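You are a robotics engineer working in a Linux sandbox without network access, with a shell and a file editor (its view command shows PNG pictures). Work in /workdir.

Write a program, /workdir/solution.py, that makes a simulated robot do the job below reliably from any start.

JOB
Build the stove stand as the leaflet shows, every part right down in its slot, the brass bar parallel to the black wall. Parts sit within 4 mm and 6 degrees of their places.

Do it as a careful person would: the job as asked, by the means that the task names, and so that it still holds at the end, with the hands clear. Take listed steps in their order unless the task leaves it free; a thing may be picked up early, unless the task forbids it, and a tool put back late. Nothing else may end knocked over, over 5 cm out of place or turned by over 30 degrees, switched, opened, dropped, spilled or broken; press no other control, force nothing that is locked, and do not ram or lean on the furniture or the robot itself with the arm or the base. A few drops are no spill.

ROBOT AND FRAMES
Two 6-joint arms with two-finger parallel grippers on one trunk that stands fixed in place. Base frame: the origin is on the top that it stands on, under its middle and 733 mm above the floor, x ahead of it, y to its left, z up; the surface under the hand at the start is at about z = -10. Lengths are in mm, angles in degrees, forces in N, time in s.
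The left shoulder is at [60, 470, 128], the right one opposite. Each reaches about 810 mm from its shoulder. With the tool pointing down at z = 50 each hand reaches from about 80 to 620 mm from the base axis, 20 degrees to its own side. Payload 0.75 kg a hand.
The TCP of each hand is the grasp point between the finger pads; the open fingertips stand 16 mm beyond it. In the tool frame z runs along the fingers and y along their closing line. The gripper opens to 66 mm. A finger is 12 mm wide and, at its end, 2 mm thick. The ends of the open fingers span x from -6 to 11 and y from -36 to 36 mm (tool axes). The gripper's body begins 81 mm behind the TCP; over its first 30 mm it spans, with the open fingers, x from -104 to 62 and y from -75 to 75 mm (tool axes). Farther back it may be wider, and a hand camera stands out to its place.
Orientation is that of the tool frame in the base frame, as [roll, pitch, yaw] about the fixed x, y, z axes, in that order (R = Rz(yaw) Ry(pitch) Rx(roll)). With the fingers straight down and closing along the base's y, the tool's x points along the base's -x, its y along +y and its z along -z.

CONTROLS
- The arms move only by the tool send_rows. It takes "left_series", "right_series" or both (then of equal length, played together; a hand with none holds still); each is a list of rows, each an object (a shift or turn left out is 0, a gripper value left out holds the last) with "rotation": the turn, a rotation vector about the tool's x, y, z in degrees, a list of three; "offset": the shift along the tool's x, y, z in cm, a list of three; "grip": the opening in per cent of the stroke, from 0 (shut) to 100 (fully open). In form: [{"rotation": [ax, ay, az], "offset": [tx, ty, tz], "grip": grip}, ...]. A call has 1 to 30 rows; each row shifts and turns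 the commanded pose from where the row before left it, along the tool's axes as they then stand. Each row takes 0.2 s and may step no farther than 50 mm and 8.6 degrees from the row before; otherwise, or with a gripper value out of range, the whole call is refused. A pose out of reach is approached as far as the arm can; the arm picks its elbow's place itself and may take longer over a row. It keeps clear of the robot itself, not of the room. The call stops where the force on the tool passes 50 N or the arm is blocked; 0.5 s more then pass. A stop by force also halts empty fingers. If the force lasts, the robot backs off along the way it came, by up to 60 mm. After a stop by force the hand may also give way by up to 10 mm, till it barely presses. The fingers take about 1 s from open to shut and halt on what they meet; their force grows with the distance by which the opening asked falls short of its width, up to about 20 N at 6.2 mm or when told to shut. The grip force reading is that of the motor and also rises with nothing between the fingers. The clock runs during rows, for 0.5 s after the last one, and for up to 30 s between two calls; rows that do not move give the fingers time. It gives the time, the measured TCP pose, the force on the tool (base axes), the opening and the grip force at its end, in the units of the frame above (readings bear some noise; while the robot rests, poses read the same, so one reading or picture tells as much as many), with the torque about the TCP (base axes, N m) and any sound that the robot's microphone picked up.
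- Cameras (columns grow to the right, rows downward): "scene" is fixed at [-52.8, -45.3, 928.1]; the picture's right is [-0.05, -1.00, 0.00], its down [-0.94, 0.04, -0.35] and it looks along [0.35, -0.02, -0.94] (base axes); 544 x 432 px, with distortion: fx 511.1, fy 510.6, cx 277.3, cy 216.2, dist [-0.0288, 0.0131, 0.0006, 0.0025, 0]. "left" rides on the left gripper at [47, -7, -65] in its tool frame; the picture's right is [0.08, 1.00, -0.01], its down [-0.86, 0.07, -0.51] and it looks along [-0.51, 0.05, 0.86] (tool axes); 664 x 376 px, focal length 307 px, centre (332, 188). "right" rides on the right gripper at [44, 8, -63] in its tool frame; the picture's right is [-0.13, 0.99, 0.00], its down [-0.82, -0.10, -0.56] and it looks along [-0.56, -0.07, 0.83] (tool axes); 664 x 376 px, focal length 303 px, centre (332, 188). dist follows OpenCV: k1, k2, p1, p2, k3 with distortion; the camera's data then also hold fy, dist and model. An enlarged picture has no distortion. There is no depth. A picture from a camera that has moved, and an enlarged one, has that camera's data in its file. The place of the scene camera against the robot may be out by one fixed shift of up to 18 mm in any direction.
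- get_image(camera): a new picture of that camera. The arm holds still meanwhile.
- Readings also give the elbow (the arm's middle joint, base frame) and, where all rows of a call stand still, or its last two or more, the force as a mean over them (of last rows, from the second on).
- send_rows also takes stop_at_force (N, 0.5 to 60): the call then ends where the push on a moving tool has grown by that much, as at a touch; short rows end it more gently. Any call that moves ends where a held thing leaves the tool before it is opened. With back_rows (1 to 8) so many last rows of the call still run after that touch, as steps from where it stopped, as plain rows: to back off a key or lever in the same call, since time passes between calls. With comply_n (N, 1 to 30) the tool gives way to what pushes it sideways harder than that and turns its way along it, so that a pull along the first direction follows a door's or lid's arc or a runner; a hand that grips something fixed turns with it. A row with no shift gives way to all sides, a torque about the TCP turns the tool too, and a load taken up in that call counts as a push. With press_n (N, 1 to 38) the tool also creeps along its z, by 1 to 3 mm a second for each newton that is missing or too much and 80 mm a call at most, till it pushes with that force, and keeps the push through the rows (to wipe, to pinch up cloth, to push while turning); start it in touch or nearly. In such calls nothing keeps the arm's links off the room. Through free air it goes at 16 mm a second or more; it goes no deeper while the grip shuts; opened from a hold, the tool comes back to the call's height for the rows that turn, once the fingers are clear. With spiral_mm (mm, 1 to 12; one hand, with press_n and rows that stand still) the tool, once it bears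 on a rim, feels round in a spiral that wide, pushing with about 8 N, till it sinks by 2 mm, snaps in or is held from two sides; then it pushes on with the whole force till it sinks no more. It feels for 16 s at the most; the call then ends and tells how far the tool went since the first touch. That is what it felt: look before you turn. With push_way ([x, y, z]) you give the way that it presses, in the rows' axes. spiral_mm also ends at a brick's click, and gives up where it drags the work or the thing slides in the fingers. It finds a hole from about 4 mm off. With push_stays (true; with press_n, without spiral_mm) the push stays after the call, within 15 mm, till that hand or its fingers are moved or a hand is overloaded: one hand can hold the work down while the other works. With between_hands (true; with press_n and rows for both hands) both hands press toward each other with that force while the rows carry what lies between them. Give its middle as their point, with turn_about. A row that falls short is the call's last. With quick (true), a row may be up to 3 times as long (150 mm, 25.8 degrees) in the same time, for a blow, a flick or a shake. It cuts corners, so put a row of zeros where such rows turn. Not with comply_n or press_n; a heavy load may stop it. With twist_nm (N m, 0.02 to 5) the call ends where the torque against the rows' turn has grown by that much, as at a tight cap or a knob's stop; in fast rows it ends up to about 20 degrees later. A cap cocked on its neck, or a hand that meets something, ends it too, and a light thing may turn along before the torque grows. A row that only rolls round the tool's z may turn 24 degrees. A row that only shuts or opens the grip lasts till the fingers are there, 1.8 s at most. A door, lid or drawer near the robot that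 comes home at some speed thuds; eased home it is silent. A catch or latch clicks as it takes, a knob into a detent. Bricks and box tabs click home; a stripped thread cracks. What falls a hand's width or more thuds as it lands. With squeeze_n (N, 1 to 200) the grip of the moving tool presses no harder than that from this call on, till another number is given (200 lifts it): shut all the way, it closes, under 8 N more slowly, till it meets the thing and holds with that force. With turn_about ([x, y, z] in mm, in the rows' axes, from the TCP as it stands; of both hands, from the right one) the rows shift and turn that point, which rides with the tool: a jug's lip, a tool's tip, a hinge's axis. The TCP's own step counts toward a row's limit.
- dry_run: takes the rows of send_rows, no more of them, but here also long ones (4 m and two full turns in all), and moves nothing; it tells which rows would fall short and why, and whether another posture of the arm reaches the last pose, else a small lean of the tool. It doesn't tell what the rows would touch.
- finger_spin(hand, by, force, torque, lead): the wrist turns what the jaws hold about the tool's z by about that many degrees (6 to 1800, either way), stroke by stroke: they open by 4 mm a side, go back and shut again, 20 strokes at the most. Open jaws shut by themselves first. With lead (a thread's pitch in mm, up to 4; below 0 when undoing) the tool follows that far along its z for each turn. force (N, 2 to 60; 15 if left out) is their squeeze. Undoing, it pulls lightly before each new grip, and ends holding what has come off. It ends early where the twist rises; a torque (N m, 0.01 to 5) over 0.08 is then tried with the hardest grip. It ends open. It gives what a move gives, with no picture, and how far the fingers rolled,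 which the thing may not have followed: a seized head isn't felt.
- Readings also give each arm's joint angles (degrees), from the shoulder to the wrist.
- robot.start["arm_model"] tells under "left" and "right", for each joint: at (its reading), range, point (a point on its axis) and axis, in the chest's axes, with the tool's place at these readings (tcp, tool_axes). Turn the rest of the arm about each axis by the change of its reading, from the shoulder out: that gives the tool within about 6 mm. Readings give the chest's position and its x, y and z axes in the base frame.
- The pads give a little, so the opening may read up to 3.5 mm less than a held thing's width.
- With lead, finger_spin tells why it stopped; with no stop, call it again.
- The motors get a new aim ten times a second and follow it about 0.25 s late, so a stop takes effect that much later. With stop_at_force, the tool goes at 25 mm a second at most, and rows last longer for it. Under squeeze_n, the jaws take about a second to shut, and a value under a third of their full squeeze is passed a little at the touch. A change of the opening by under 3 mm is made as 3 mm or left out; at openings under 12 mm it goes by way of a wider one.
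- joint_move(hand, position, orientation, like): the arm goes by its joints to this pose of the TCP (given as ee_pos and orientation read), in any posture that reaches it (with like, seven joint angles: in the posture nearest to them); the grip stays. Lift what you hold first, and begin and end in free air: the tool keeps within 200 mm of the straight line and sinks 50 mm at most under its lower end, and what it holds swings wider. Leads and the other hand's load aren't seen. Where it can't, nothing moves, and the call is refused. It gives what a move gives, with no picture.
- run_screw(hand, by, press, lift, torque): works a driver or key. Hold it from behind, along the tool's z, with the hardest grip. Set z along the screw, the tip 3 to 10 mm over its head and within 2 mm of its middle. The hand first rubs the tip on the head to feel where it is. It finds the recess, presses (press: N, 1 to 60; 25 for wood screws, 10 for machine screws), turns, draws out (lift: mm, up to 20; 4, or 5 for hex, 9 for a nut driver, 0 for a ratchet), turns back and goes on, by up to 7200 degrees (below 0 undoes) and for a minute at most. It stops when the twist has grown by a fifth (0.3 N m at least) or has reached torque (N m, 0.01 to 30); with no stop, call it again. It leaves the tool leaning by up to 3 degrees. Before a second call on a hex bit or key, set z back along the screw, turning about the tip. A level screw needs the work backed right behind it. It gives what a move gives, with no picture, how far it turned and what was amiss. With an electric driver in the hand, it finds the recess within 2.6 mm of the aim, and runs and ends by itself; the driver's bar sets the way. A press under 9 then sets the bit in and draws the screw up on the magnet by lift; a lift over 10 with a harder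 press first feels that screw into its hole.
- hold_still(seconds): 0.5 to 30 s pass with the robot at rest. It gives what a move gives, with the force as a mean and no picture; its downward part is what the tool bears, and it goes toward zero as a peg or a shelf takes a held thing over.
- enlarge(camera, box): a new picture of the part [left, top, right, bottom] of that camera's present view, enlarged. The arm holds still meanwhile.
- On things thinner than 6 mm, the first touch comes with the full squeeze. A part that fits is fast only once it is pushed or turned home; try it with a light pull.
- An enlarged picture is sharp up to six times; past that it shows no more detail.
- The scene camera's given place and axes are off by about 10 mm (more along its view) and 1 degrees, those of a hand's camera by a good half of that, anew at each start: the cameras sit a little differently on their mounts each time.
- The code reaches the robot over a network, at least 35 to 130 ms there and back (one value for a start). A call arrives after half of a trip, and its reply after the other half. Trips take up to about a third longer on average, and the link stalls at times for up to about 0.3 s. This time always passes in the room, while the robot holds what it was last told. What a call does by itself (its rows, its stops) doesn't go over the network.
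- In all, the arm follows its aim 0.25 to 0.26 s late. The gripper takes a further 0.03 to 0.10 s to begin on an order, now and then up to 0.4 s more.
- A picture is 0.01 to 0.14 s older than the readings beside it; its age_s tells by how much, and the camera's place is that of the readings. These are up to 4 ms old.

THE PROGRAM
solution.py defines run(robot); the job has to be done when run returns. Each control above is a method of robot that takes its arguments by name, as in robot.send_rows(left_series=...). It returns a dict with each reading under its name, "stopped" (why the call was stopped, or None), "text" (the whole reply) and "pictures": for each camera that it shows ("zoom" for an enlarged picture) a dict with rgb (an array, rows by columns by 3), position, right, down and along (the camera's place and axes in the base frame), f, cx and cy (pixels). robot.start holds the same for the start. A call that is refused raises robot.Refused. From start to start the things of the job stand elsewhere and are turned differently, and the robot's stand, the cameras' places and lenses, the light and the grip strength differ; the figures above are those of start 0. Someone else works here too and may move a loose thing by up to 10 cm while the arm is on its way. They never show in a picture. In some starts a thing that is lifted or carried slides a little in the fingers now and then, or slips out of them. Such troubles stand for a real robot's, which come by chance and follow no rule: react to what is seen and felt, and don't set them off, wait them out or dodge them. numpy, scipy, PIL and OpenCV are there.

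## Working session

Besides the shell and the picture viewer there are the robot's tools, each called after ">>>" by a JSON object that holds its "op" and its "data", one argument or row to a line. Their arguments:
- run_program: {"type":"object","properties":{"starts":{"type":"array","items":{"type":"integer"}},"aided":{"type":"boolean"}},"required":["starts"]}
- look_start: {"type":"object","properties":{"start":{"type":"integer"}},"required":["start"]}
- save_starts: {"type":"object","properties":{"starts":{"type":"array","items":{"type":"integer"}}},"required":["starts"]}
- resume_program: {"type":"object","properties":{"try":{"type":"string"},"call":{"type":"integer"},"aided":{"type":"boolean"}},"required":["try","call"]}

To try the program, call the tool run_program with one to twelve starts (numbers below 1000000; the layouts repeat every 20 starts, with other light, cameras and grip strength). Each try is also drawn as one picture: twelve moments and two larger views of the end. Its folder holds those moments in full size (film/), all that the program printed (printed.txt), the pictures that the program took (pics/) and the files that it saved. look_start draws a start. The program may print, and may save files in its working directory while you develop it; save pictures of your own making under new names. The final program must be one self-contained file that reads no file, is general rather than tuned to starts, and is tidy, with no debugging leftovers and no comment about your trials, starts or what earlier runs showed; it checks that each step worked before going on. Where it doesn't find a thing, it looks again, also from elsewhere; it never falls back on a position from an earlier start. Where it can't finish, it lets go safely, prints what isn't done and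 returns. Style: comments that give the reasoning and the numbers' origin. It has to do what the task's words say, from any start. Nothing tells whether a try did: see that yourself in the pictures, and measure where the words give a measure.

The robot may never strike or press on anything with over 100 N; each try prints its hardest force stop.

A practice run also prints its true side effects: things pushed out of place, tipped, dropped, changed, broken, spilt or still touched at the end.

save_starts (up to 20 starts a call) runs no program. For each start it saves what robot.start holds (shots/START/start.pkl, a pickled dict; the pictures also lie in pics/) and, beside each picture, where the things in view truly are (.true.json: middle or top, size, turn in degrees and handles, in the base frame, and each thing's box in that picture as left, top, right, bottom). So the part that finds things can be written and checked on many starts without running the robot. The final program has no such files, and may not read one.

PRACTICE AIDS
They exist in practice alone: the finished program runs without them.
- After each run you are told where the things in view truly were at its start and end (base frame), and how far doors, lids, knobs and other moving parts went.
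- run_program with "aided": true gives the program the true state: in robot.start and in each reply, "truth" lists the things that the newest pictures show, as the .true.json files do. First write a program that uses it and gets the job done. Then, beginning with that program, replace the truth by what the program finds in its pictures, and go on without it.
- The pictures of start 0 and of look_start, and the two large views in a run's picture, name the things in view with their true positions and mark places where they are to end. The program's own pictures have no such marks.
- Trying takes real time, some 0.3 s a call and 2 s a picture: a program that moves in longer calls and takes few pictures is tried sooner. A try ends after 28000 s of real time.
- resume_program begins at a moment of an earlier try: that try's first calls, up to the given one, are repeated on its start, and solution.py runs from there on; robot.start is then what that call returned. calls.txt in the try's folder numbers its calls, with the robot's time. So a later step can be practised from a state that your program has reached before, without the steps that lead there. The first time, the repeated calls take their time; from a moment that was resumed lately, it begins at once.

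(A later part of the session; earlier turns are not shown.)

```bash
cd /workdir && cat src/a_geom.py src/b_vision.py src/bb_overhead.py
```

```text
"""Builds the stove stand: dish, burner, posts, red walls, black wall, brass bar, steel bar.

The fits leave about half a millimetre, while the arms are read millimetres and degrees off. So
everything is measured against the work itself, by fitting the parts' edges to the pictures of the
two hand cameras: one hand carries a part while the other watches from the side.

Lengths are in mm. A pose is a 4 x 4 matrix; a twist is a shift followed by a rotation vector.
"""
from collections import namedtuple
from contextlib import suppress
from copy import copy
from functools import cached_property
from itertools import product

import cv2
import numpy as np
from numpy.linalg import inv, norm
from scipy.optimize import least_squares
from scipy.spatial import ConvexHull
from scipy.spatial.transform import Rotation

DEG = np.pi / 180
X, Y, Z = np.eye(3)


# ---------------------------------------------------------------- geometry

def pose(position=(0, 0, 0), axes=np.eye(3)):
    T = np.eye(4)
    T[:3, :3], T[:3, 3] = axes, position
    return T


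def shift(x=0, y=0, z=0):
    return pose((x, y, z))


def twist(v):
    return pose(v[:3], cv2.Rodrigues(np.array(v[3:], float))[0])


def untwist(T):
    return np.r_[T[:3, 3], Rotation.from_matrix(T[:3, :3]).as_rotvec()]


def turn(axis, angle):
    return twist(np.concatenate([(0, 0, 0), axis * angle]))


def about(point, T):
    """The motion T with its centre of rotation at a point."""
    return pose(point) @ T @ pose(-np.asarray(point))


def apply(T, points):
    return points @ T[:3, :3].T + T[:3, 3]


def blend(A, B, share):
    """The pose that lies a share of the straight way from A to B."""
    return A @ twist(share * untwist(inv(A) @ B))


def turns(count):
    """Equal turns about z that make up a full one."""
    return [turn(Z, 2 * np.pi * k / count) for k in range(count)]


def angle_between(A, B):
    return norm(untwist(inv(A) @ B)[3:])


def yaw_of(T):
    return np.arctan2(T[1, 0], T[0, 0])


def unit(v):
    return v / (norm(v, axis=-1, keepdims=True) + 1e-12)


def spread(x, y, z, roll, pitch, yaw):
    """Standard deviations of a pose along and about its own axes, from mm and degrees."""
    return np.array([x, y, z, roll * DEG, pitch * DEG, yaw * DEG])


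def rectangle(half_x, half_y, z, x=0, y=0):
    signs = [(-1, -1), (1, -1), (1, 1), (-1, 1), (-1, -1)]
    return np.array([(x + i * half_x, y + j * half_y, z) for i, j in signs], float)


def circle(radius, z, sides=60):
    angles = np.linspace(0, 2 * np.pi, sides + 1)
    return np.c_[radius * np.cos(angles), radius * np.sin(angles), np.full(sides + 1, z)]


def solid(*outlines):
    """The convex hull of some outlines, as planes (a, b, c, d) that are negative inside."""
    return np.unique(ConvexHull(np.vstack(outlines)).equations.round(6), axis=0)


def block(half_x, half_y, bottom, top, x=0, y=0):
    return solid(rectangle(half_x, half_y, bottom, x, y), rectangle(half_x, half_y, top, x, y))


def clearance(points, solids):
    """About how far the nearest of the points stays from the solids; negative inside."""
    return min((points @ s[:, :3].T + s[:, 3]).max(axis=1).min() for s in solids)


def hidden(points, eye, solids):
    """Which points have a solid between them and the eye."""
    result = np.zeros(len(points), bool)
    for planes in solids:
        # Solids count as 0.1 mm smaller, so that an edge isn't hidden by the face that it lies on.
        near = points @ planes[:, :3].T + planes[:, 3] + 0.1
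        slope = eye @ planes[:, :3].T + planes[:, 3] + 0.1 - near
        crossing = -near / np.where(slope == 0, 1e-9, slope)
        enters = np.where(slope < 0, crossing, 0).max(axis=1)
        leaves = np.where(slope >= 0, crossing, 1).min(axis=1)
        result |= enters < leaves
    return result


class Shape:
    """Points along a thing's edges, the edges' directions there, and its bulk as convex solids."""

    def __init__(self, points=(), directions=(), solids=()):
        self.points = np.reshape(points, (-1, 3))
        self.directions = np.reshape(directions, (-1, 3))
        self.solids = list(solids)

    @classmethod
    def drawn(cls, lines, solids, step):
        points, directions = [], []
        for line in lines:
            for a, b in zip(line[:-1], line[1:]):
                count = max(1, round(norm(b - a) / step))
                points += [a + (b - a) * (i + 0.5) / count for i in range(count)]
                directions += [unit(b - a)] * count
        return cls(points, directions, solids)

    @cached_property
    def bounds(self):
        return self.points.min(axis=0), self.points.max(axis=0)

    def at(self, T):
        back = inv(T)
        return Shape(apply(T, self.points), self.directions @ T[:3, :3].T,
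                     [s @ back for s in self.solids])

    def scaled(self, factor):
        return Shape(self.points * factor, self.directions,
                     [s * (1, 1, 1, factor) for s in self.solids])

    def grown(self, margin):
        return Shape(self.points, self.directions, [s - (0, 0, 0, margin) for s in self.solids])

    def thinned(self, step):
        return Shape(self.points[::step], self.directions[::step], self.solids)

    def __add__(self, other):
        return Shape(np.vstack([self.points, other.points]),
                     np.vstack([self.directions, other.directions]), self.solids + other.solids)


def distance(shape, others):
    """How far a shape stays from some others, up to 30 mm."""
    result = 30
    for other in others:
        if np.all(np.maximum(shape.bounds[0] - other.bounds[1],
                             other.bounds[0] - shape.bounds[1]) < 30):
            result = min(result, clearance(shape.points, other.solids),
                         clearance(other.points, shape.solids))
    return result


# ---------------------------------------------------------------- the kit

# The proportions are measured in enlarged pictures, for a foot 150 wide. The kit's size varies
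# as a whole and is found at run time. Each thing's origin is the middle of its underside.
FOOT_TOP = 24
SOCKET_OFFSET = 52
SOCKET_FLOOR = 5
RECESS_FLOOR = 18
DISH_RADIUS, DISH_HEIGHT, DISH_FLOOR = 29, 16, 2
BURNER_RADIUS, BURNER_HEIGHT = 26.5, 36
POST_HALF, POST_HEIGHT = 9, 93
WALL_HALF, WALL_HEIGHT, NOTCH_DEPTH = 47, 70, 12
BAR_HALF, BAR_HEIGHT = 64, 22
PLATE_HALF = 1.25
POST_SLOTS = (-75, -25, 25, 75)
PLATE_SLOTS = (-95, -57, -19, 19, 57, 95)
SLOT_FLOOR = {"post": 6, "wall": 6, "bar": 12}
CORNERS = list(product((-1, 1), repeat=2))


def foot_shape():
    sockets = [rectangle(9.4, 9.4, FOOT_TOP, i * SOCKET_OFFSET, j * SOCKET_OFFSET)
               for i, j in CORNERS]
    return (Shape.drawn([rectangle(74.9, 74.9, FOOT_TOP), circle(30, FOOT_TOP)],
                        [block(75, 75, 0, FOOT_TOP)], 4)
            + Shape.drawn(sockets, [], 2))


def holder_shape(half_x, half_y, height):
    top = rectangle(half_x, half_y, height)
    uprights = [np.array([p, p * (1, 1, 0)]) for p in top[:4]]
    return Shape.drawn([top, top * (1, 1, 0), *uprights], [block(half_x, half_y, 0, height)], 4)


def dish_shape():
    lines = [circle(DISH_RADIUS, DISH_HEIGHT), circle(DISH_RADIUS - 1, DISH_HEIGHT),
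             circle(DISH_RADIUS, 0)]
    return Shape.drawn(lines, [solid(lines[0], lines[2])], 3)


def burner_shape():
    lines = [circle(20.5, BURNER_HEIGHT), circle(BURNER_RADIUS, 28), circle(BURNER_RADIUS, 5)]
    return Shape.drawn(lines, [solid(*(line[::2] for line in lines))], 3)


def post_shape():
    """A square bar with a groove 3.7 wide and 5 deep down each side."""
    h, lip, core = POST_HALF, 1.85, POST_HALF - 5
    side = np.array([(h, -h, 0), (h, -lip, 0), (core, -lip, 0), (core, lip, 0), (h, lip, 0),
                     (h, h, 0)])
    up = Z * POST_HEIGHT
    lines = [side, side + up] + [np.array([p, p + up]) for p in side[[0, 1, 4]]]
    solids = [block((h - lip) / 2, (h - lip) / 2, 0, POST_HEIGHT, i * (h + lip) / 2,
                    j * (h + lip) / 2) for i, j in CORNERS]
    return Shape.drawn([apply(R, line) for R in turns(4) for line in lines],
                       solids + [block(core, core, 0, POST_HEIGHT)], 2)


def plate_shape(half_profile, half_length, height):
    """A plate along x, from the right half of its outline as (x, z)."""
    half = np.array([(x, PLATE_HALF, z) for x, z in half_profile])
    lines = [half * (i, j, 1) for i, j in CORNERS]
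    lines += [np.array([(i * half_length, y, z) for y in (-PLATE_HALF, PLATE_HALF)])
              for i in (-1, 1) for z in (0, height)]
    return Shape.drawn(lines, [block(half_length, PLATE_HALF, 0, height)], 1.6)


def wall_shape(port):
    h = WALL_HEIGHT
    under = [(24, 0)] if port else [(0, 0)]
    notch = [(4.9, h), (1.9, h - 3), (1.9, h - NOTCH_DEPTH), (0, h - NOTCH_DEPTH)]
    return plate_shape(under + [(WALL_HALF, 0), (WALL_HALF, h)] + notch, WALL_HALF, h)


def bar_shape(lap_on_top):
    """A bar with four teeth at each end of its top, and a lap half way through its middle."""
    h = BAR_HEIGHT
    teeth = [p for x in (56, 46, 36, 26) for p in ((x + 3, h), (x, h - 2), (x - 3, h))]
    rest = [(BAR_HALF, 0), (BAR_HALF, h)] + teeth
    if lap_on_top:
        profile = [(0, 0)] + rest + [(3.9, h), (1.8, h - 2), (1.8, h / 2), (0, h / 2)]
    else:
        profile = [(0, h / 2), (1.8, h / 2), (1.8, 2), (3.9, 0)] + rest + [(0, h)]
    return plate_shape(profile, BAR_HALF, h)


SHAPES = {
    "foot": foot_shape(),
    "post holder": holder_shape(105, 30, 22),
    "plate holder": holder_shape(115, 75, 20),
    "dish": dish_shape(),
    "burner": burner_shape(),
    "post": post_shape(),
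    "red wall": wall_shape(port=False),
    "black wall": wall_shape(port=True),
    "brass bar": bar_shape(lap_on_top=True),
    "steel bar": bar_shape(lap_on_top=False),
}

# How far above its seat a part begins to enter it, and its play while it stands in a slot.
ENTRY = {"dish": FOOT_TOP - RECESS_FLOOR, "burner": DISH_HEIGHT - DISH_FLOOR,
         "post": FOOT_TOP - SOCKET_FLOOR, "wall": SOCKET_FLOOR + POST_HEIGHT - FOOT_TOP,
         "bar": NOTCH_DEPTH}
# How far a part's ends lie from its middle, and how much they may be off along and across it.
SLACK = {"dish": (0, .8, .8), "burner": (0, 1.2, 1.2), "post": (POST_HALF, .7, .7),
         "wall": (WALL_HALF, 1, .6), "bar": (SOCKET_OFFSET, .6, .8)}
PLAY = {"dish": spread(1, 1, 2, 2, 2, .1), "burner": spread(1.5, 1.5, 2, 2, 2, .1),
        "post": spread(1, 1, 1, 1, 1, 4), "wall": spread(1.5, 1, 1, 2.5, .5, .7),
        "bar": spread(1.5, 1, 1, 3, .5, .7)}


# ---------------------------------------------------------------- the gripper

STROKE = 66
FINGERTIP = np.array([2.5, 0, 16])      # middle of the fingers' ends in the tool frame
JOINT_LEVERS = np.array([500, 400, 300, 200, 200, 100])     # the hand's way per radian, roughly
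DOWN = turn(Y, np.pi)                   # fingers straight down, camera towards the base's -x


def finger_shape(gap, margin=0.0):
    """The two wedges as the hand's own camera sees them; the slopes are fitted to its pictures."""
    lines, solids = [], []
    for side in (-1, 1):
        mirror = np.array([1, side, 1])
        near, far = np.array([(7.5, gap / 2 - 0.13, 16), (-2.45, gap / 2 - 0.13, 16)])
        outer = near + 1.67 * Y
        lines += [np.array(line) * mirror for line in (
            (near, far), (outer, outer + 14 * np.array([0.2, 0.44, -1])),
            (far, far + 22 * np.array([-0.36, 0.1, -1])))]
        tip = rectangle(5 + margin, 0.9 + margin, 16 + margin, 2.5, gap / 2 + 0.8)
        root = rectangle(32 + margin, 22 + margin, -81, -5, gap / 2 + 22)
        solids.append(solid(tip * mirror, root * mirror))
    return Shape.drawn(lines, solids, 1)


def gripper_body():
    """The finger rails across y, the bracket along x, the camera under its end, and the wrist."""
    boxes = [(30, 75, -120, -81, 0), (88, 28, -160, -81, -26), (16, 20, -81, -55, 50),
             (32, 40, -215, -160, 0)]
    lines = [rectangle(x, y, z, middle) for x, y, *ends, middle in boxes for z in ends]
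    return Shape.drawn(lines, [block(*box) for box in boxes], 12)


GRIPPER_BODY = gripper_body()


def gripper_shape(gap):
    return finger_shape(gap).thinned(3) + GRIPPER_BODY


def bulk(*outlines):
    return Shape.drawn(outlines, [solid(*outlines)], 15)


FOREARM = bulk(*(rectangle(42, 48, z) for z in range(-40, 341, 38)))     # from the elbow on
# The robot's own standing parts: the scene camera's pole with its base, which leans back from the
# origin, and each arm's base plate and column.
ROBOT_STANDS = [bulk(circle(60, -10, 12), circle(45, 130, 12)),
                bulk(circle(30, 130, 12), circle(30, 450, 12) - 80 * X)] + [
    shape.at(shift(y=side * 470)) for side in (-1, 1) for shape in (
        bulk(rectangle(155, 123, -10, 5), rectangle(155, 123, 15, 5)),
        bulk(circle(75, 0, 12), circle(75, 170, 12)).at(shift(60)))]


# ---------------------------------------------------------------- fitting shapes to pictures

BINS = 8        # classes of edge direction, 22.5 degrees each


def direction_bin(normals):
    return np.round(np.arctan2(normals[..., 1], normals[..., 0]) / np.pi * BINS).astype(int) % BINS


def colour_gradient(image):
    """Per pixel, the slope (levels per px) of the colour channel that changes most."""
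    dx = cv2.Sobel(image, cv2.CV_32F, 1, 0, scale=1 / 8)
    dy = cv2.Sobel(image, cv2.CV_32F, 0, 1, scale=1 / 8)
    channel = (dx * dx + dy * dy).argmax(axis=2)[..., None]
    return [np.take_along_axis(d, channel, 2)[..., 0] for d in (dx, dy)]


def edge_distances(dx, dy, threshold):
    """For each class of direction, each pixel's distance to the nearest edge running that way."""
    gain = 100
    edges = cv2.Canny((dx * gain).astype(np.int16), (dy * gain).astype(np.int16),
                      threshold * gain, 1.7 * threshold * gain, L2gradient=True)
    rows, columns = np.nonzero(edges)
    classes = np.arctan2(dy[rows, columns], dx[rows, columns]) / np.pi * BINS
    maps = []
    for k in range(BINS):
        chosen = abs((classes - k + BINS / 2) % BINS - BINS / 2) < 1
        blank = np.ones(edges.shape, np.uint8)
        blank[rows[chosen], columns[chosen]] = 0
        maps.append(cv2.distanceTransform(blank, cv2.DIST_L2, 3))
    return np.minimum(maps, 1000)


class View:
    """One picture, with its camera's pose in whichever frame is being worked in."""

    def __init__(self, picture, camera, fingers):
        self.rgb = np.asarray(picture["rgb"])
        self.size = np.array(self.rgb.shape[1::-1])
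        self.f = picture["f"]
        # cx and cy count from the picture's corner, array indices from the first pixel's middle.
        self.centre = np.array([picture["cx"], picture["cy"]]) - 0.5
        self.camera = camera
        self.fingers = fingers      # solids in the camera's frame

    def moved(self, camera, fingers):
        """The same picture with better knowledge of where it was taken from."""
        view = copy(self)
        view.camera, view.fingers = camera, fingers
        return view

    @cached_property
    def image(self):
        return cv2.GaussianBlur(self.rgb.astype(np.float32), (0, 0), 0.8)

    @cached_property
    def gradient(self):
        return colour_gradient(self.image)

    @cached_property
    def threshold(self):
        """The weakest slope that counts as an edge. Most pixels show nothing but the grain."""
        return max(1.0, 2.6 * float(np.percentile(np.hypot(*self.gradient)[::3, ::3], 40)))

    @cached_property
    def distances(self):
        return edge_distances(*self.gradient, self.threshold)

    def project(self, points):
        local = apply(inv(self.camera), points)
        return self.centre + self.f * local[..., :2] / np.maximum(local[..., 2:], 5)

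    def shows(self, points, solids=()):
        pixels = self.project(points)
        shown = np.all((pixels > 3) & (pixels < self.size - 4), axis=1)
        shown[shown] = ~hidden(apply(inv(self.camera), points[shown]), np.zeros(3), self.fingers)
        shown[shown] = ~hidden(points[shown], self.camera[:3, 3], solids)
        return shown

    def sample(self, pixels):
        pixels = np.asarray(pixels, np.float32)
        return cv2.remap(self.image, pixels[..., 0], pixels[..., 1], cv2.INTER_LINEAR,
                         borderMode=cv2.BORDER_REPLICATE)

    def linearise(self, T, points, directions):
        """The edge points' pixels, their normals, and how the pixels follow a twist of T."""
        pixels = self.project(apply(T, points))
        along = unit(self.project(apply(T, points + 0.01 * directions)) - pixels)
        flow = np.stack([(self.project(apply(T @ twist(1e-4 * e), points)) - pixels) / 1e-4
                         for e in np.eye(6)], axis=2)
        return pixels, along[:, ::-1] * (1, -1), flow

    def edge_offsets(self, pixels, normals, reach):
        """How far along each normal the picture has an edge, to a fraction of a pixel, or inf."""
        steps = np.arange(-reach - 1.5, reach + 1.6, 0.5)
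        line = pixels[:, None] + steps[:, None] * normals[:, None]
        along = (normals[:, ::-1] * (1, -1))[:, None]
        profile = np.mean([self.sample(line + k * along) for k in (-1.5, 0, 1.5)], axis=0)
        slope = abs(profile[:, 4:] - profile[:, :-4]).max(axis=2) / 2
        before, here, after = slope[:, :-2], slope[:, 1:-1], slope[:, 2:]
        steps = steps[3:-3]
        peaks = (here >= before) & (here > after) & (here > 0.8 * self.threshold)
        merit = peaks * here * np.exp(-(steps / reach) ** 2)
        best = np.arange(len(pixels)), merit.argmax(axis=1)
        bend = np.minimum(before[best] - 2 * here[best] + after[best], -1e-6)
        offsets = steps[best[1]] + 0.25 * (before[best] - after[best]) / bend
        return np.where(peaks[best], offsets, np.inf)


class Fit:
    """The pose near a guess at which a shape's edges lie best on the edges in some views.

    sigma is the guess's spread and cover holds the solids that may be in the way. Afterwards,
    support is the share of the visible edge points that the pictures bear out, and count is the
    number of those points. Fits are compared by their merit, which also weighs the guess.
    """

    def __init__(self, shape, guess, sigma, views, cover=(), trials=1500):
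        self.shape, self.guess, self.sigma = shape, guess, sigma
        self.views, self.cover = views, list(cover)
        results = [self.refine(T) for T in (guess, self.search(trials))]
        self.merit, self.support, self.count, self.pose = max(results, key=lambda r: r[0])

    def visible(self, T, most):
        """For each view, up to so many of the edge points that it shows, with their directions."""
        placed = self.shape.at(T)
        for view in self.views:
            shown = np.flatnonzero(view.shows(placed.points, placed.solids + self.cover))
            if len(shown) >= 8:
                shown = shown[np.linspace(0, len(shown) - 1, min(most, len(shown))).astype(int)]
                yield view, self.shape.points[shown], self.shape.directions[shown]

    def search(self, trials):
        """Breeds random poses from coarse to fine; a local fit would stick on a parallel edge."""
        seen = list(self.visible(self.guess, 150 // len(self.views) + 20))
        if not seen:
            return self.guess
        linear = [view.linearise(self.guess, points, ways) for view, points, ways in seen]
        flow = np.vstack([f for *_, f in linear]) * self.sigma
        moments, axes = np.linalg.eigh(np.einsum("nki,nkj->ij", flow, flow) / len(flow))
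        pixels_per_sigma = np.sqrt(np.maximum(moments, 1e-9))
        tolerance = max(1.5, 0.6 * pixels_per_sigma[-1])
        random = np.random.default_rng(0)
        tries = random.normal(size=(trials, 6)) * 1.2
        tries[0] = 0
        while True:
            twists = tries * self.sigma
            turns = Rotation.from_rotvec(twists[:, 3:]).as_matrix().transpose(0, 2, 1)
            hits = []
            for (view, points, _), (_, normals, _) in zip(seen, linear):
                pixels = view.project(apply(self.guess, points @ turns + twists[:, None, :3]))
                pixels = np.clip(pixels + 0.5, 0, view.size - 1).astype(int)
                gaps = view.distances[direction_bin(normals), pixels[..., 1], pixels[..., 0]]
                hits.append(np.maximum(0, 1 - gaps / (1.5 * tolerance)))
            merit = np.hstack(hits).mean(axis=1) - 0.002 * (tries ** 2).sum(axis=1)
            parents = tries[np.argsort(-merit)[:trials // 60]]
            if tolerance <= 1.0:
                break
            tolerance = max(1.0, 0.65 * tolerance)
            steps = random.normal(size=(len(parents), 24, 6))
            steps *= np.minimum(0.6, 0.7 * tolerance / pixels_per_sigma)
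            tries = np.vstack([parents, (parents[:, None] + steps @ axes.T).reshape(-1, 6)])
        return self.guess @ twist(parents[0] * self.sigma)

    def refine(self, T):
        """Robust Gauss-Newton steps on the distances to the edges, held by the guess."""
        seen = list(self.visible(T, 500))
        if not seen:
            return 0.0, 0.0, 0, T
        for reach in (4, 3, 3, 2, 2, 2):
            slopes, offsets = [], []
            for view, points, directions in seen:
                pixels, normals, flow = view.linearise(T, points, directions)
                slopes.append(np.einsum("nk,nki->ni", normals, flow))
                offsets.append(view.edge_offsets(pixels, normals, reach))
            slopes, offsets = np.vstack(slopes), np.concatenate(offsets)
            found = np.isfinite(offsets)
            slopes, offsets, step = slopes[found], offsets[found], np.zeros(6)
            stray = untwist(inv(self.guess) @ T) / self.sigma
            for _ in range(3):
                weighted = slopes.T / (1 + ((offsets - slopes @ step) / (reach / 4)) ** 2)
                information = weighted @ slopes + np.diag(self.sigma ** -2.0)
                step = np.linalg.solve(information, weighted @ offsets - stray / self.sigma)
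            T = T @ twist(step)
        count = int((abs(offsets - slopes @ step) < 1.2).sum())
        return count / len(found) - 0.004 * stray @ stray, count / len(found), count, T


# ---------------------------------------------------------------- searching the table

CELL = 3        # mm; about one pixel of a picture from across the table
# Ranges of hue (degrees) and saturation, wide enough for the cameras' colour casts.
COLOURS = {"wood": (12, 50, .33, .8), "brass": (24, 62, .6, 1), "purple": (255, 335, .25, 1),
           "red": (-25, 17, .35, 1), "grey": (0, 361, -1, .28)}


def coloured(rgb, colour):
    hue, saturation, _ = cv2.split(cv2.cvtColor(rgb, cv2.COLOR_RGB2HSV))
    first, last, palest, deepest = COLOURS[colour]
    return ((hue - first) % 360 < last - first) & (saturation > palest) & (saturation <= deepest)


def smoothed(values, width):
    return cv2.blur(values, (round(width / CELL),) * 2)


class Overhead:
    """What some views show of a stretch of the table, laid out as if seen from straight above.

    An edge that truly lies at a given height falls on the same cells from every side. The
    leaflet's drawings of the parts don't.
    """

    def __init__(self, views, middle, half, cover=()):
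        self.views, self.cover, self.levels = views, list(cover), {}
        spans = [np.arange(m - h, m + h, CELL) for m, h in zip(middle, half)]
        self.cells = np.stack(np.meshgrid(*spans, [0.0], indexing="ij"), axis=-1)[:, :, 0]

    def level(self, z):
        """Each view laid out at a height, and each one's say over each cell."""
        size = self.cells.shape[1::-1]
        coarse = self.cells[2::4, 2::4] + z * Z
        images = [view.sample(view.project(self.cells + z * Z)) for view in self.views]
        shown = [view.shows(coarse.reshape(-1, 3), self.cover).reshape(coarse.shape[:2])
                 for view in self.views]
        shown = np.array([cv2.resize(np.float32(s), size) > 0.9 for s in shown], np.float32)
        return zip(images, shown / (shown.sum(axis=0) + 0.3))

    def edges(self, z):
        """For each direction, how much better than its surroundings each cell shows an edge."""
        if z not in self.levels:
            total = np.zeros((BINS, *self.cells.shape[:2]), np.float32)
            for image, say in self.level(z):
                if say.any():
                    hits = np.maximum(0, 1 - edge_distances(*colour_gradient(image), 2) / 2.5)
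                    total += say * (hits - np.array([smoothed(h, 45) for h in hits]) / 2)
            self.levels[z] = total
        return self.levels[z]

    def tint(self, colour, z):
        """The share of the views in which each cell has a colour."""
        return sum(say * coloured(image, colour) for image, say in self.level(z))

    def read(self, values, points):
        index = np.round((points - self.cells[0, 0])[:, :2] / CELL).astype(int)
        return values[tuple(np.clip(index, 0, np.array(values.shape) - 1).T)]

    def scores(self, shape):
        """How well a shape's level edges that show from above are borne out, at each cell."""
        chosen = np.flatnonzero((abs(shape.directions[:, 2]) < 0.2)
                                & ~hidden(shape.points * (0.98, 0.98, 1), 1e5 * Z, shape.solids))
        chosen = chosen[::len(chosen) // 100 + 1]
        total = np.zeros(self.cells.shape[:2], np.float32)
        for (x, y, z), way in zip(shape.points[chosen], shape.directions[chosen]):
            hits = self.edges(4 * round(z / 4))[direction_bin(way[:2] * (-1, 1))]
            total += cv2.warpAffine(hits, np.array([[1, 0, -y / CELL], [0, 1, -x / CELL]]),
                                    hits.shape[::-1], flags=cv2.INTER_NEAREST)
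        return total / len(chosen)

    def find(self, shape, rests, bonus=0, count=3):
        """The best places for a shape in any of some poses over the origin, with their scores."""
        best, which = np.full(self.cells.shape[:2], -1.0), np.zeros(self.cells.shape[:2], int)
        for k, rest in enumerate(rests):
            scores = self.scores(shape.at(rest)) + bonus
            best, which = np.maximum(best, scores), np.where(scores > best, k, which)
        peaks = np.argwhere(best == cv2.dilate(best, np.ones((21, 21))))
        peaks = sorted(map(tuple, peaks), key=lambda cell: -best[cell])[:count]
        return [(best[cell], pose(self.cells[cell]) @ rests[which[cell]]) for cell in peaks]
```

```bash
cd /workdir && cat src/c_arm.py src/d_scene.py
```

```text
# ---------------------------------------------------------------- the arms

# Friction and sag about cancel on the way down. Going up they add, and leave the joints this far
# behind, as the readings show. The run-up to a pose is longer than that lag in each joint.
RISING = np.array([0, -1.0, -0.85, 0, 0.45, 0]) * DEG
LEAD = np.array([-0.15, -0.2, -0.3, -0.2, -0.1, -0.15]) * DEG
RUN_UP = np.array([1.5, -2.8, -2.2, 3, 2.2, 3]) * DEG


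class Trouble(Exception):
    """A step didn't work."""


class Arm:
    """One arm with its camera.

    Joint angles are counted alike for both arms: swing, the upper arm's lean from upright, the
    elbow's bend, and the wrist's roll, bend and roll. A "true" pose is one with the calibration
    of the joints applied; the motors' readings and aims are without it.
    """

    def __init__(self, robot, side, readings):
        self.robot, self.side, self.readings = robot, side, readings
        model = robot.start["arm_model"][side]
        shoulder, elbow, wrist = np.array(model["point"])[[1, 3, 5]]
        self.shoulder = shoulder + robot.start["chest position"]
        self.links = norm([elbow - shoulder, wrist - elbow, model["tcp"] - wrist], axis=1)
        self.outward = np.sign(self.shoulder[1])
        self.calibration = np.zeros(10)     # six joint offsets and the sag of joints 2 to 5
        self.aim = self.read()              # the commanded pose, which the robot doesn't report
        self.lead = LEAD.copy()             # by how much each joint's aim must exceed its goal
        picture = robot.start["pictures"][side]
        axes = Rotation.from_matrix(np.c_[picture["right"], picture["down"], picture["along"]])
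        self.mount = inv(self.read()) @ pose(picture["position"], axes.as_matrix())
        self.lens = View(picture, np.eye(4), [])

    # ---- kinematics

    def forward(self, q):
        upper, fore, hand = self.links
        out = upper * np.sin(q[1]) + fore * np.sin(q[1] + q[2])
        up = upper * np.cos(q[1]) + fore * np.cos(q[1] + q[2])
        return (pose(self.shoulder) @ turn(Z, q[0]) @ shift(out, 0, up) @ turn(Y, q[1] + q[2])
                @ turn(Z, q[3]) @ turn(Y, q[4]) @ turn(Z, q[5]) @ shift(z=hand))

    def wrist(self, T):
        """The way from the shoulder to the wrist."""
        return T[:3, 3] - self.links[2] * T[:3, 2] - self.shoulder

    def inverse(self, T):
        upper, fore, _ = self.links
        x, y, z = self.wrist(T)
        cosine = (x * x + y * y + z * z - upper ** 2 - fore ** 2) / (2 * upper * fore)
        bend = np.arccos(np.clip(cosine, -1, 1))
        lean = (np.arctan2(np.hypot(x, y), z)
                - np.arctan2(fore * np.sin(bend), upper + fore * np.cos(bend)))
        swing = np.arctan2(y, x)
        R = turn(Y, -lean - bend) @ turn(Z, -swing) @ T
        return np.array([swing, lean, bend, np.arctan2(R[1, 2], R[0, 2]),
                         np.arccos(np.clip(R[2, 2], -1, 1)), np.arctan2(R[2, 1], -R[2, 0])])

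    @staticmethod
    def joint_error(q, calibration):
        """True minus read joint angles: an offset, and a sag that grows with the weight's lever."""
        fore = q[1] + q[2]
        hand = np.cos(fore) * np.cos(q[3]) * np.sin(q[4]) + np.sin(fore) * np.cos(q[4])
        levers = [0, (np.sin(q[1]) + np.sin(fore)) / 2, np.sin(fore) + 0.3 * hand,
                  -np.sin(fore) * np.sin(q[3]) * np.sin(q[4]), hand, 0]
        return calibration[:6] + np.r_[0, calibration[6:], 0] * levers

    def corrected(self, q):
        """Where the tool truly is at some joint readings."""
        return self.forward(q + self.joint_error(q, self.calibration))

    def motors(self, T):
        """The joint readings at which the tool truly is at T."""
        q = self.inverse(T)
        rough = q - self.joint_error(q, self.calibration)
        return q - self.joint_error(rough, self.calibration)

    def strain(self, T):
        """How close a true pose comes to the arm's limits: 0 is easy, over 1 is out of reach."""
        if norm(self.wrist(T)) > self.links[:2].sum() - 6:
            return 1 + norm(self.wrist(T)) - self.links[:2].sum() + 6
        _, lean, bend, roll, nod, spin = self.motors(T) / DEG
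        # Each joint's angle, where it gets uncomfortable, and its limit less a few degrees.
        ranges = [(lean, 68, 78), (bend, 45, 16), (bend, 135, 152), (nod, 35, 15), (nod, 112, 122),
                  (abs(roll), 70, 110), (abs(spin), 160, 170)]
        return max(0, *((angle - easy) / (limit - easy) for angle, easy, limit in ranges))

    def within_reach(self, T, strain=0.85):
        """T, leant outward as far as it takes for the wrist to get there."""
        axis = unit(np.cross(T[:3, 3] - self.shoulder, Z))
        leant = [about(T[:3, 3], turn(axis, angle * DEG)) @ T for angle in range(0, 61, 4)]
        return min(leant, key=lambda U: max(self.strain(U), strain))

    def bearing(self, point):
        return np.arctan2(*(point - self.shoulder)[1::-1])

    def viewpoint(self, target, distance, lean=0, heading=0, spin=0):
        """The tool's pose at which the camera sees a target just clear of the fingertips.

        The tool leans outward, is turned about the vertical and spun about itself (degrees).
        """
        T = (turn(Z, self.bearing(target) + heading * DEG) @ turn(Y, -lean * DEG)
             @ turn(Z, spin * DEG) @ DOWN)
        ray = unit(FINGERTIP + 12 * X - self.mount[:3, 3])
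        return pose(target - apply(T, self.mount[:3, 3] + distance * ray)) @ T

    def folded(self, swing=0, lean=10, radius=260):
        """A pose high up and near the shoulder, swung inward by some degrees."""
        return (pose(self.shoulder) @ turn(Z, -self.outward * swing * DEG) @ shift(radius, 0, 180)
                @ turn(Y, -lean * DEG) @ DOWN)

    # ---- readings

    def read(self):
        axes = Rotation.from_euler("xyz", self.readings[self.side + "_orientation"], degrees=True)
        return pose(self.readings[self.side + "_ee_pos"], axes.as_matrix())

    def joints(self):
        return self.inverse(self.read())

    def pose(self):
        return self.corrected(self.joints())

    def gap(self):
        return self.readings[self.side + "_finger_gap"]

    def force(self):
        return np.array(self.readings[self.side + "_contact_force"])

    def would_see(self, T, points, cover=()):
        """The share of some points that the camera would show with the open hand at T."""
        view = self.lens.moved(T @ self.mount, finger_shape(STROKE, 3).at(inv(self.mount)).solids)
        return view.shows(points, cover).mean()

    def look(self, points=None, margin=0.0):
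        """A picture of all that the camera sees, or enlarged on some points (base frame)."""
        camera = self.pose() @ self.mount
        size = self.lens.size
        middle, share = size / 2, 1.0
        if points is not None:
            local = apply(inv(camera), points)
            pixels = self.lens.project(np.vstack([local - margin * (X + Y),
                                                  local + margin * (X + Y)]))
            low, high = np.clip([pixels.min(axis=0), pixels.max(axis=0)], 0, size)
            share = max(1 / 6, *((high - low) / size))      # no sharper beyond six times
            middle = np.clip((low + high) / 2, size * share / 2, size * (1 - share / 2))
        box = np.r_[middle - size * share / 2, middle + size * share / 2].round().astype(int)
        reply = self.robot.enlarge(camera=self.side, box=box.tolist())
        fingers = finger_shape(self.gap(), margin=0.6).at(inv(self.mount))
        return View(reply["pictures"]["zoom"], camera, fingers.solids)

    # ---- motion

    def send(self, rows, **options):
        reply = self.robot.send_rows(**{self.side + "_series": rows}, **options)
        self.readings.update(reply)
        return reply

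    def rows(self, aims):
        steps = [untwist(inv(a) @ b) for a, b in zip([self.aim] + aims, aims)]
        return [{"offset": (s[:3] / 10).tolist(), "rotation": (s[3:] / DEG).tolist()}
                for s in steps]

    def reset_aim(self):
        """Rows are relative to the commanded pose; only this control sets it outright."""
        keys = {"position": "_ee_pos", "orientation": "_orientation", "like": "_joint angles"}
        self.aim = self.read()
        with suppress(self.robot.Refused):
            self.readings.update(self.robot.joint_move(
                hand=self.side, **{k: self.readings[self.side + v] for k, v in keys.items()}))

    def follow(self, aims):
        """Sends one row per aim, and one at rest for the motors to catch up."""
        aims = aims + aims[-1:]
        for first in range(0, len(aims), 30):
            batch = aims[first:first + 30]
            reply = self.send(self.rows(batch))
            self.aim = batch[-1]
            if reply["stopped"] or "short by" in reply["text"]:
                self.reset_aim()
                if reply["stopped"]:
                    raise Trouble(reply["stopped"].split(";")[0])
                break

    @staticmethod
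    def line(A, B, speed):
        """Aims along the straight way from A to B at a speed in mm/s; a row lasts 0.2 s."""
        way = untwist(inv(A) @ B)
        count = int(np.ceil(max(norm(way[:3]) / (0.2 * speed), norm(way[3:]) / (5 * DEG), 0.1)))
        return [blend(A, B, (i + 1) / count) for i in range(count)]

    def nudge(self, way, speed=35):
        """Shifts the aim. Straight down, this keeps the joints' friction as approach() left it."""
        end = self.forward(self.motors(pose(way) @ self.corrected(self.inverse(self.aim))))
        self.follow(self.line(self.aim, end, speed))

    def lift(self, height):
        """Goes straight up from where the tool is."""
        ends = [self.forward(self.motors(T) + RISING)
                for T in (self.pose(), self.within_reach(shift(z=height) @ self.pose(), 1))]
        self.follow(self.line(self.aim, ends[0], 80) + self.line(*ends, 50))

    def approach(self, end, run_up):
        """Comes down to some joint aims in free air, each joint from the same side as ever.

        Friction then leaves the joints equally short each time, and the lead makes up for it.
        """
        aims = [self.forward(end + share * run_up) for share in (1, 0.7, 0.4, 0.17, 0)]
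        self.follow(self.line(self.aim, aims[0], 130) + aims)

    def reach(self, T):
        self.approach(self.motors(T) + self.lead, RUN_UP)
        self.lead = np.clip(self.lead + 0.4 * (self.motors(T) - self.joints()), -DEG, DEG)

    def align(self, T, point, misfit):
        """Repeats the approach until misfit(), in which 1 stands for the play, is small enough.

        The first joint scatters most, so once it is near it is left stuck. The wrist then steers
        the point (tool frame) sideways and turns it about the vertical.
        """
        def error(U):
            return np.r_[(apply(U, point) - apply(T, point))[:2], untwist(U @ inv(T))[5]]

        goal = self.motors(T)
        for _ in range(2):
            if abs(self.joints() - goal)[0] > 0.3 * DEG:
                self.reach(T)
        slopes = np.array([(error(self.corrected(goal + 1e-4 * e)) - error(self.corrected(goal)))
                           / 1e-4 for e in np.eye(6)]).T
        end = np.r_[self.joints()[0], (goal + self.lead)[1:]]
        expected = slopes[:, 0] * (end - goal)[0]
        for attempt in range(10):
            if misfit() < 0.75 + 0.07 * attempt and abs((self.pose() - T)[2, 3]) < 4:
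                break
            end[3:] -= np.clip(np.linalg.solve(slopes[:, 3:], expected), -DEG, DEG)
            self.approach(end, RUN_UP * (0, 1, 1, 1, 1, 1))
            note("  align", error(self.pose()) * (1, 1, 1 / DEG), (self.pose() - T)[2, 3], misfit())
            expected = error(self.pose()) * max(0.35, 0.7 - 0.15 * attempt)

    def drag(self, path):
        """Pulls along true poses, and tells whether the load came along.

        The soft joints are aimed ahead by as much as they give way. The first one stalls when it is
        8 degrees behind its aim, and a foot that slides freely takes 8 to 25 N.
        """
        lead, gain = self.lead, np.array([0.5, 0, 0, 0.8, 0.8, 0.8])
        for T in path + path[-1:]:
            ahead = np.clip(self.motors(T) + lead - self.joints(), -7 * DEG, 7 * DEG)
            self.follow(self.line(self.aim, self.forward(self.joints() + ahead), 50))
            lead = lead + gain * (self.motors(T) - self.joints())
            note("drag", d6(inv(T) @ self.pose()), lead / DEG, self.force())
            if norm(self.force()) > 30 or norm((self.pose() - T)[:3, 3]) > 25:
                return False
        return True

    def swing(self, *poses):
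        """Moves through true poses joint by joint, which keeps to the joints' ranges."""
        knots = np.array([self.inverse(self.aim)] + [self.motors(T) + RISING for T in poses])
        fine = np.vstack([knots[:1]] + [np.linspace(a, b, 13)[1:]
                                        for a, b in zip(knots, knots[1:])])
        tools = [self.forward(q) for q in fine]
        steps = np.array([untwist(inv(a) @ b) for a, b in zip(tools, tools[1:])])
        # Eased in and out, the fastest row is 1.57 times the mean of 24 mm or 5 degrees.
        cost = np.maximum(norm(steps[:, :3], axis=1) / 24, norm(steps[:, 3:], axis=1) / (5 * DEG))
        done = np.r_[0, np.cumsum(cost + 1e-9)]
        shares = (1 - np.cos(np.linspace(0, np.pi, int(done[-1]) + 4)[1:])) / 2
        path = np.array([np.interp(shares * done[-1], done, joint) for joint in fine.T]).T
        self.follow([self.forward(q) for q in path])

    def open_to(self, gap):
        self.send([{"grip": float(np.clip(100 * gap / STROKE, 0, 100))}, {}])


# ---------------------------------------------------------------- the workplace

class Thing:
    """A thing on the table, or one that rides on a site: the foot, a holder or a hand."""

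    def __init__(self, name, scale, local=None, site=None):
        self.name, self.scale, self.local, self.site = name, scale, local, site
        self.grip = None        # the tool's pose in the thing's frame, as it was last taken
        self.kind = name.split()[-1]
        self.shape = SHAPES[name].scaled(scale)
        self.height = self.shape.points[:, 2].max()
        self.round = self.kind in ("dish", "burner")
        # The turns after which the thing is as before.
        self.turns = turns(12 if self.round else 4 if self.kind in ("foot", "post") else 2)

    def pose(self):
        return self.site.pose() @ self.local if self.site else self.local

    def put(self, T, site=None):
        self.site, self.local = site, inv(site.pose()) @ T if site else T

    def placed(self):
        return self.shape.at(self.pose())

    def entry(self):
        return ENTRY[self.kind] * self.scale

    def width(self):
        """Between the fingers."""
        half = {"post": POST_HALF, "burner": BURNER_RADIUS, "dish": 0.5}.get(self.kind, PLATE_HALF)
        return 2 * half * self.scale

    def grips(self):
        """The tool's poses in the part's frame, with a cost. It may pitch between the pads."""
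        s = self.scale
        # Where the fingertips go: along, across, and how far below the top. The dish can be as
        # wide as the gripper opens, so it is taken by its rim. A bar is taken beside its lap.
        spots = {"dish": [(0, j * (DISH_RADIUS - 0.5) * s, 8.5 * s) for j in (-1, 1)],
                 "burner": [(0, 0, 19 * s)], "post": [(0, 0, 30)], "wall": [(0, 0, 30)],
                 "bar": [(i * 18, 0, 10.5 * s) for i in (-1, 1)]}[self.kind]
        for (x, y, depth), pitch in product(spots, (0, 8, -8, 16, -16, 24, -24, 32, -32)):
            grip = (shift(x, y, self.height - depth) @ turn(Y, pitch * DEG) @ DOWN
                    @ pose(-FINGERTIP))
            yield ((pitch - 3) / 25) ** 2, grip


class Scene:
    """What is known of the arms and the things, and how to move and look among them."""

    def __init__(self, robot):
        readings = dict(robot.start)
        self.arms = [Arm(robot, side, readings) for side in ("left", "right")]
        self.things, self.fixtures = [], list(ROBOT_STANDS)
        self.lost = []          # things whose pose is only where they were last
        self.steps = []         # the name and the seat of each part, in the leaflet's order
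        self.built = {}         # the seat of each part that is done
        self.foot, self.scale, self.table = None, 1.0, -5.0

    def other(self, arm):
        return self.arms[arm is self.arms[0]]

    def nearest_arm(self, point):
        """The arm that is nearest to a point, unless it has its hand full."""
        return min(self.arms, key=lambda arm: (len(self.on(arm)), norm(point - arm.shoulder)))

    def on(self, site):
        return [thing for thing in self.things if thing.site is site]

    def supply(self, name):
        return [thing for thing in self.things if thing.name == name and thing not in self.built]

    def lose(self, thing):
        """Notes that a thing has to be searched for, and gives the reason to stop the step."""
        thing.put(thing.pose())
        self.lost.append(thing)
        return Trouble(f"the {thing.name} isn't where it should be")

    # ---- keeping clear

    def hand(self, arm):
        """The gripper with what it holds, in the tool frame."""
        return sum((part.shape.at(part.local) for part in self.on(arm)), gripper_shape(arm.gap()))

    def limb(self, arm, T):
        """The hand and the forearm at a pose of the tool."""
        swing, lean, bend, *_ = arm.inverse(T)
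        elbow = (pose(arm.shoulder) @ turn(Z, swing) @ turn(Y, lean) @ shift(z=arm.links[0])
                 @ turn(Y, bend))
        return self.hand(arm).at(T) + FOREARM.at(elbow)

    def obstacles(self, *without):
        gone = {*without, *self.lost, *self.arms}
        return self.fixtures + [thing.placed() for thing in self.things
                                if not {thing, thing.site} & gone]

    def room(self, shape, obstacles):
        """How far a shape stays from the table and from the obstacles, up to 30 mm."""
        return min(shape.points[:, 2].min() - self.table, distance(shape, obstacles))

    def route(self, arm, goal):
        """The lowest way through free air to a pose, and whether the other arm is in that way."""
        start, hand, obstacles = arm.pose(), self.hand(arm), self.obstacles()
        # The arm strays by up to 22 mm; only at its ends may the way be tighter than that.
        enough = min(22, *(self.room(hand.at(T), obstacles) - 2 for T in (start, goal)))
        options = []
        for height in (0, 150, 200, 250, 300):
            route = [arm.within_reach(shift(z=height - T[2, 3]) @ T)
                     for T in (start, goal) if T[2, 3] < height] + [goal]
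            knots = [arm.inverse(T) for T in [start] + route]
            way = [arm.forward(q) for a, b in zip(knots, knots[1:])
                   for q in np.linspace(a, b, 2 + int(abs(b - a) @ JOINT_LEVERS / 25))]
            rooms = [self.room(hand.at(T), obstacles) for T in way]
            options.append((min(*rooms, enough), height, route, way))
            if min(rooms) >= enough and min(rooms[3:-3], default=22) >= 22:
                break
        room, height, route, way = max(options)
        partner = self.limb(self.other(arm), self.other(arm).pose())
        gaps = [distance(self.limb(arm, T), [partner]) for T in way[::2] + way[-1:]]
        note("route", arm.side, height, room, min(gaps))
        return route, min(gaps) < min(25, gaps[0] - 2)

    def travel(self, arm, goal):
        route, blocked = self.route(arm, goal)
        if blocked:
            partner = self.other(arm)
            partner.swing(*self.route(partner, partner.folded())[0])
        arm.swing(*route)
        if norm((arm.pose() - goal)[:3, 3]) > 45:
            raise Trouble(f"the {arm.side} arm didn't get through")

    def park(self, arm):
        if norm((arm.pose() - arm.folded())[:3, 3]) > 45:
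            self.travel(arm, arm.folded())

    def rise(self, arm):
        """Goes straight up till the hand, with what it holds, is clear of everything."""
        for _ in range(4):
            if self.room(self.hand(arm).at(arm.pose()), self.obstacles()) < 10:
                arm.lift(42)

    # ---- looking

    def look(self, arm, things=(), margin=12):
        points = np.vstack([thing.placed().points for thing in things]) if things else None
        view = arm.look(points, margin)
        partner = self.other(arm)
        view.fingers += gripper_shape(partner.gap()).at(inv(view.camera) @ partner.pose()).solids
        return view

    def face(self, arm, point, heading=0):
        """Takes a hand to where its camera looks down on a point and on what is around it."""
        hand, obstacles, around = self.hand(arm), self.obstacles(), point + circle(125, 50, 24)

        def cost(T):
            return (3 * max(arm.strain(T), 0.85) - self.room(hand.at(T), obstacles) / 30
                    - min(arm.would_see(T, around), 0.9))

        choices = [arm.within_reach(arm.viewpoint(point, far, lean, heading + aside))
                   for aside, far, lean in product((0, 35, -35), (310, 380), (10, 25, -5, -20))]
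        self.travel(arm, min(choices, key=cost))

    def fit(self, thing, sigma, views, guess=None, without=None):
        """Fits a thing together with the parts that sit in it."""
        riders = [part for part in self.on(thing) if part is not without]
        shape = sum((part.shape.at(part.local).thinned(3) for part in riders), thing.shape)
        cover = [planes for other in self.things if other not in [thing, *riders, *self.lost]
                 for planes in other.placed().solids]
        fit = Fit(shape, thing.pose() if guess is None else guess, sigma, views, cover)
        show(thing.name, fit)
        return fit
```

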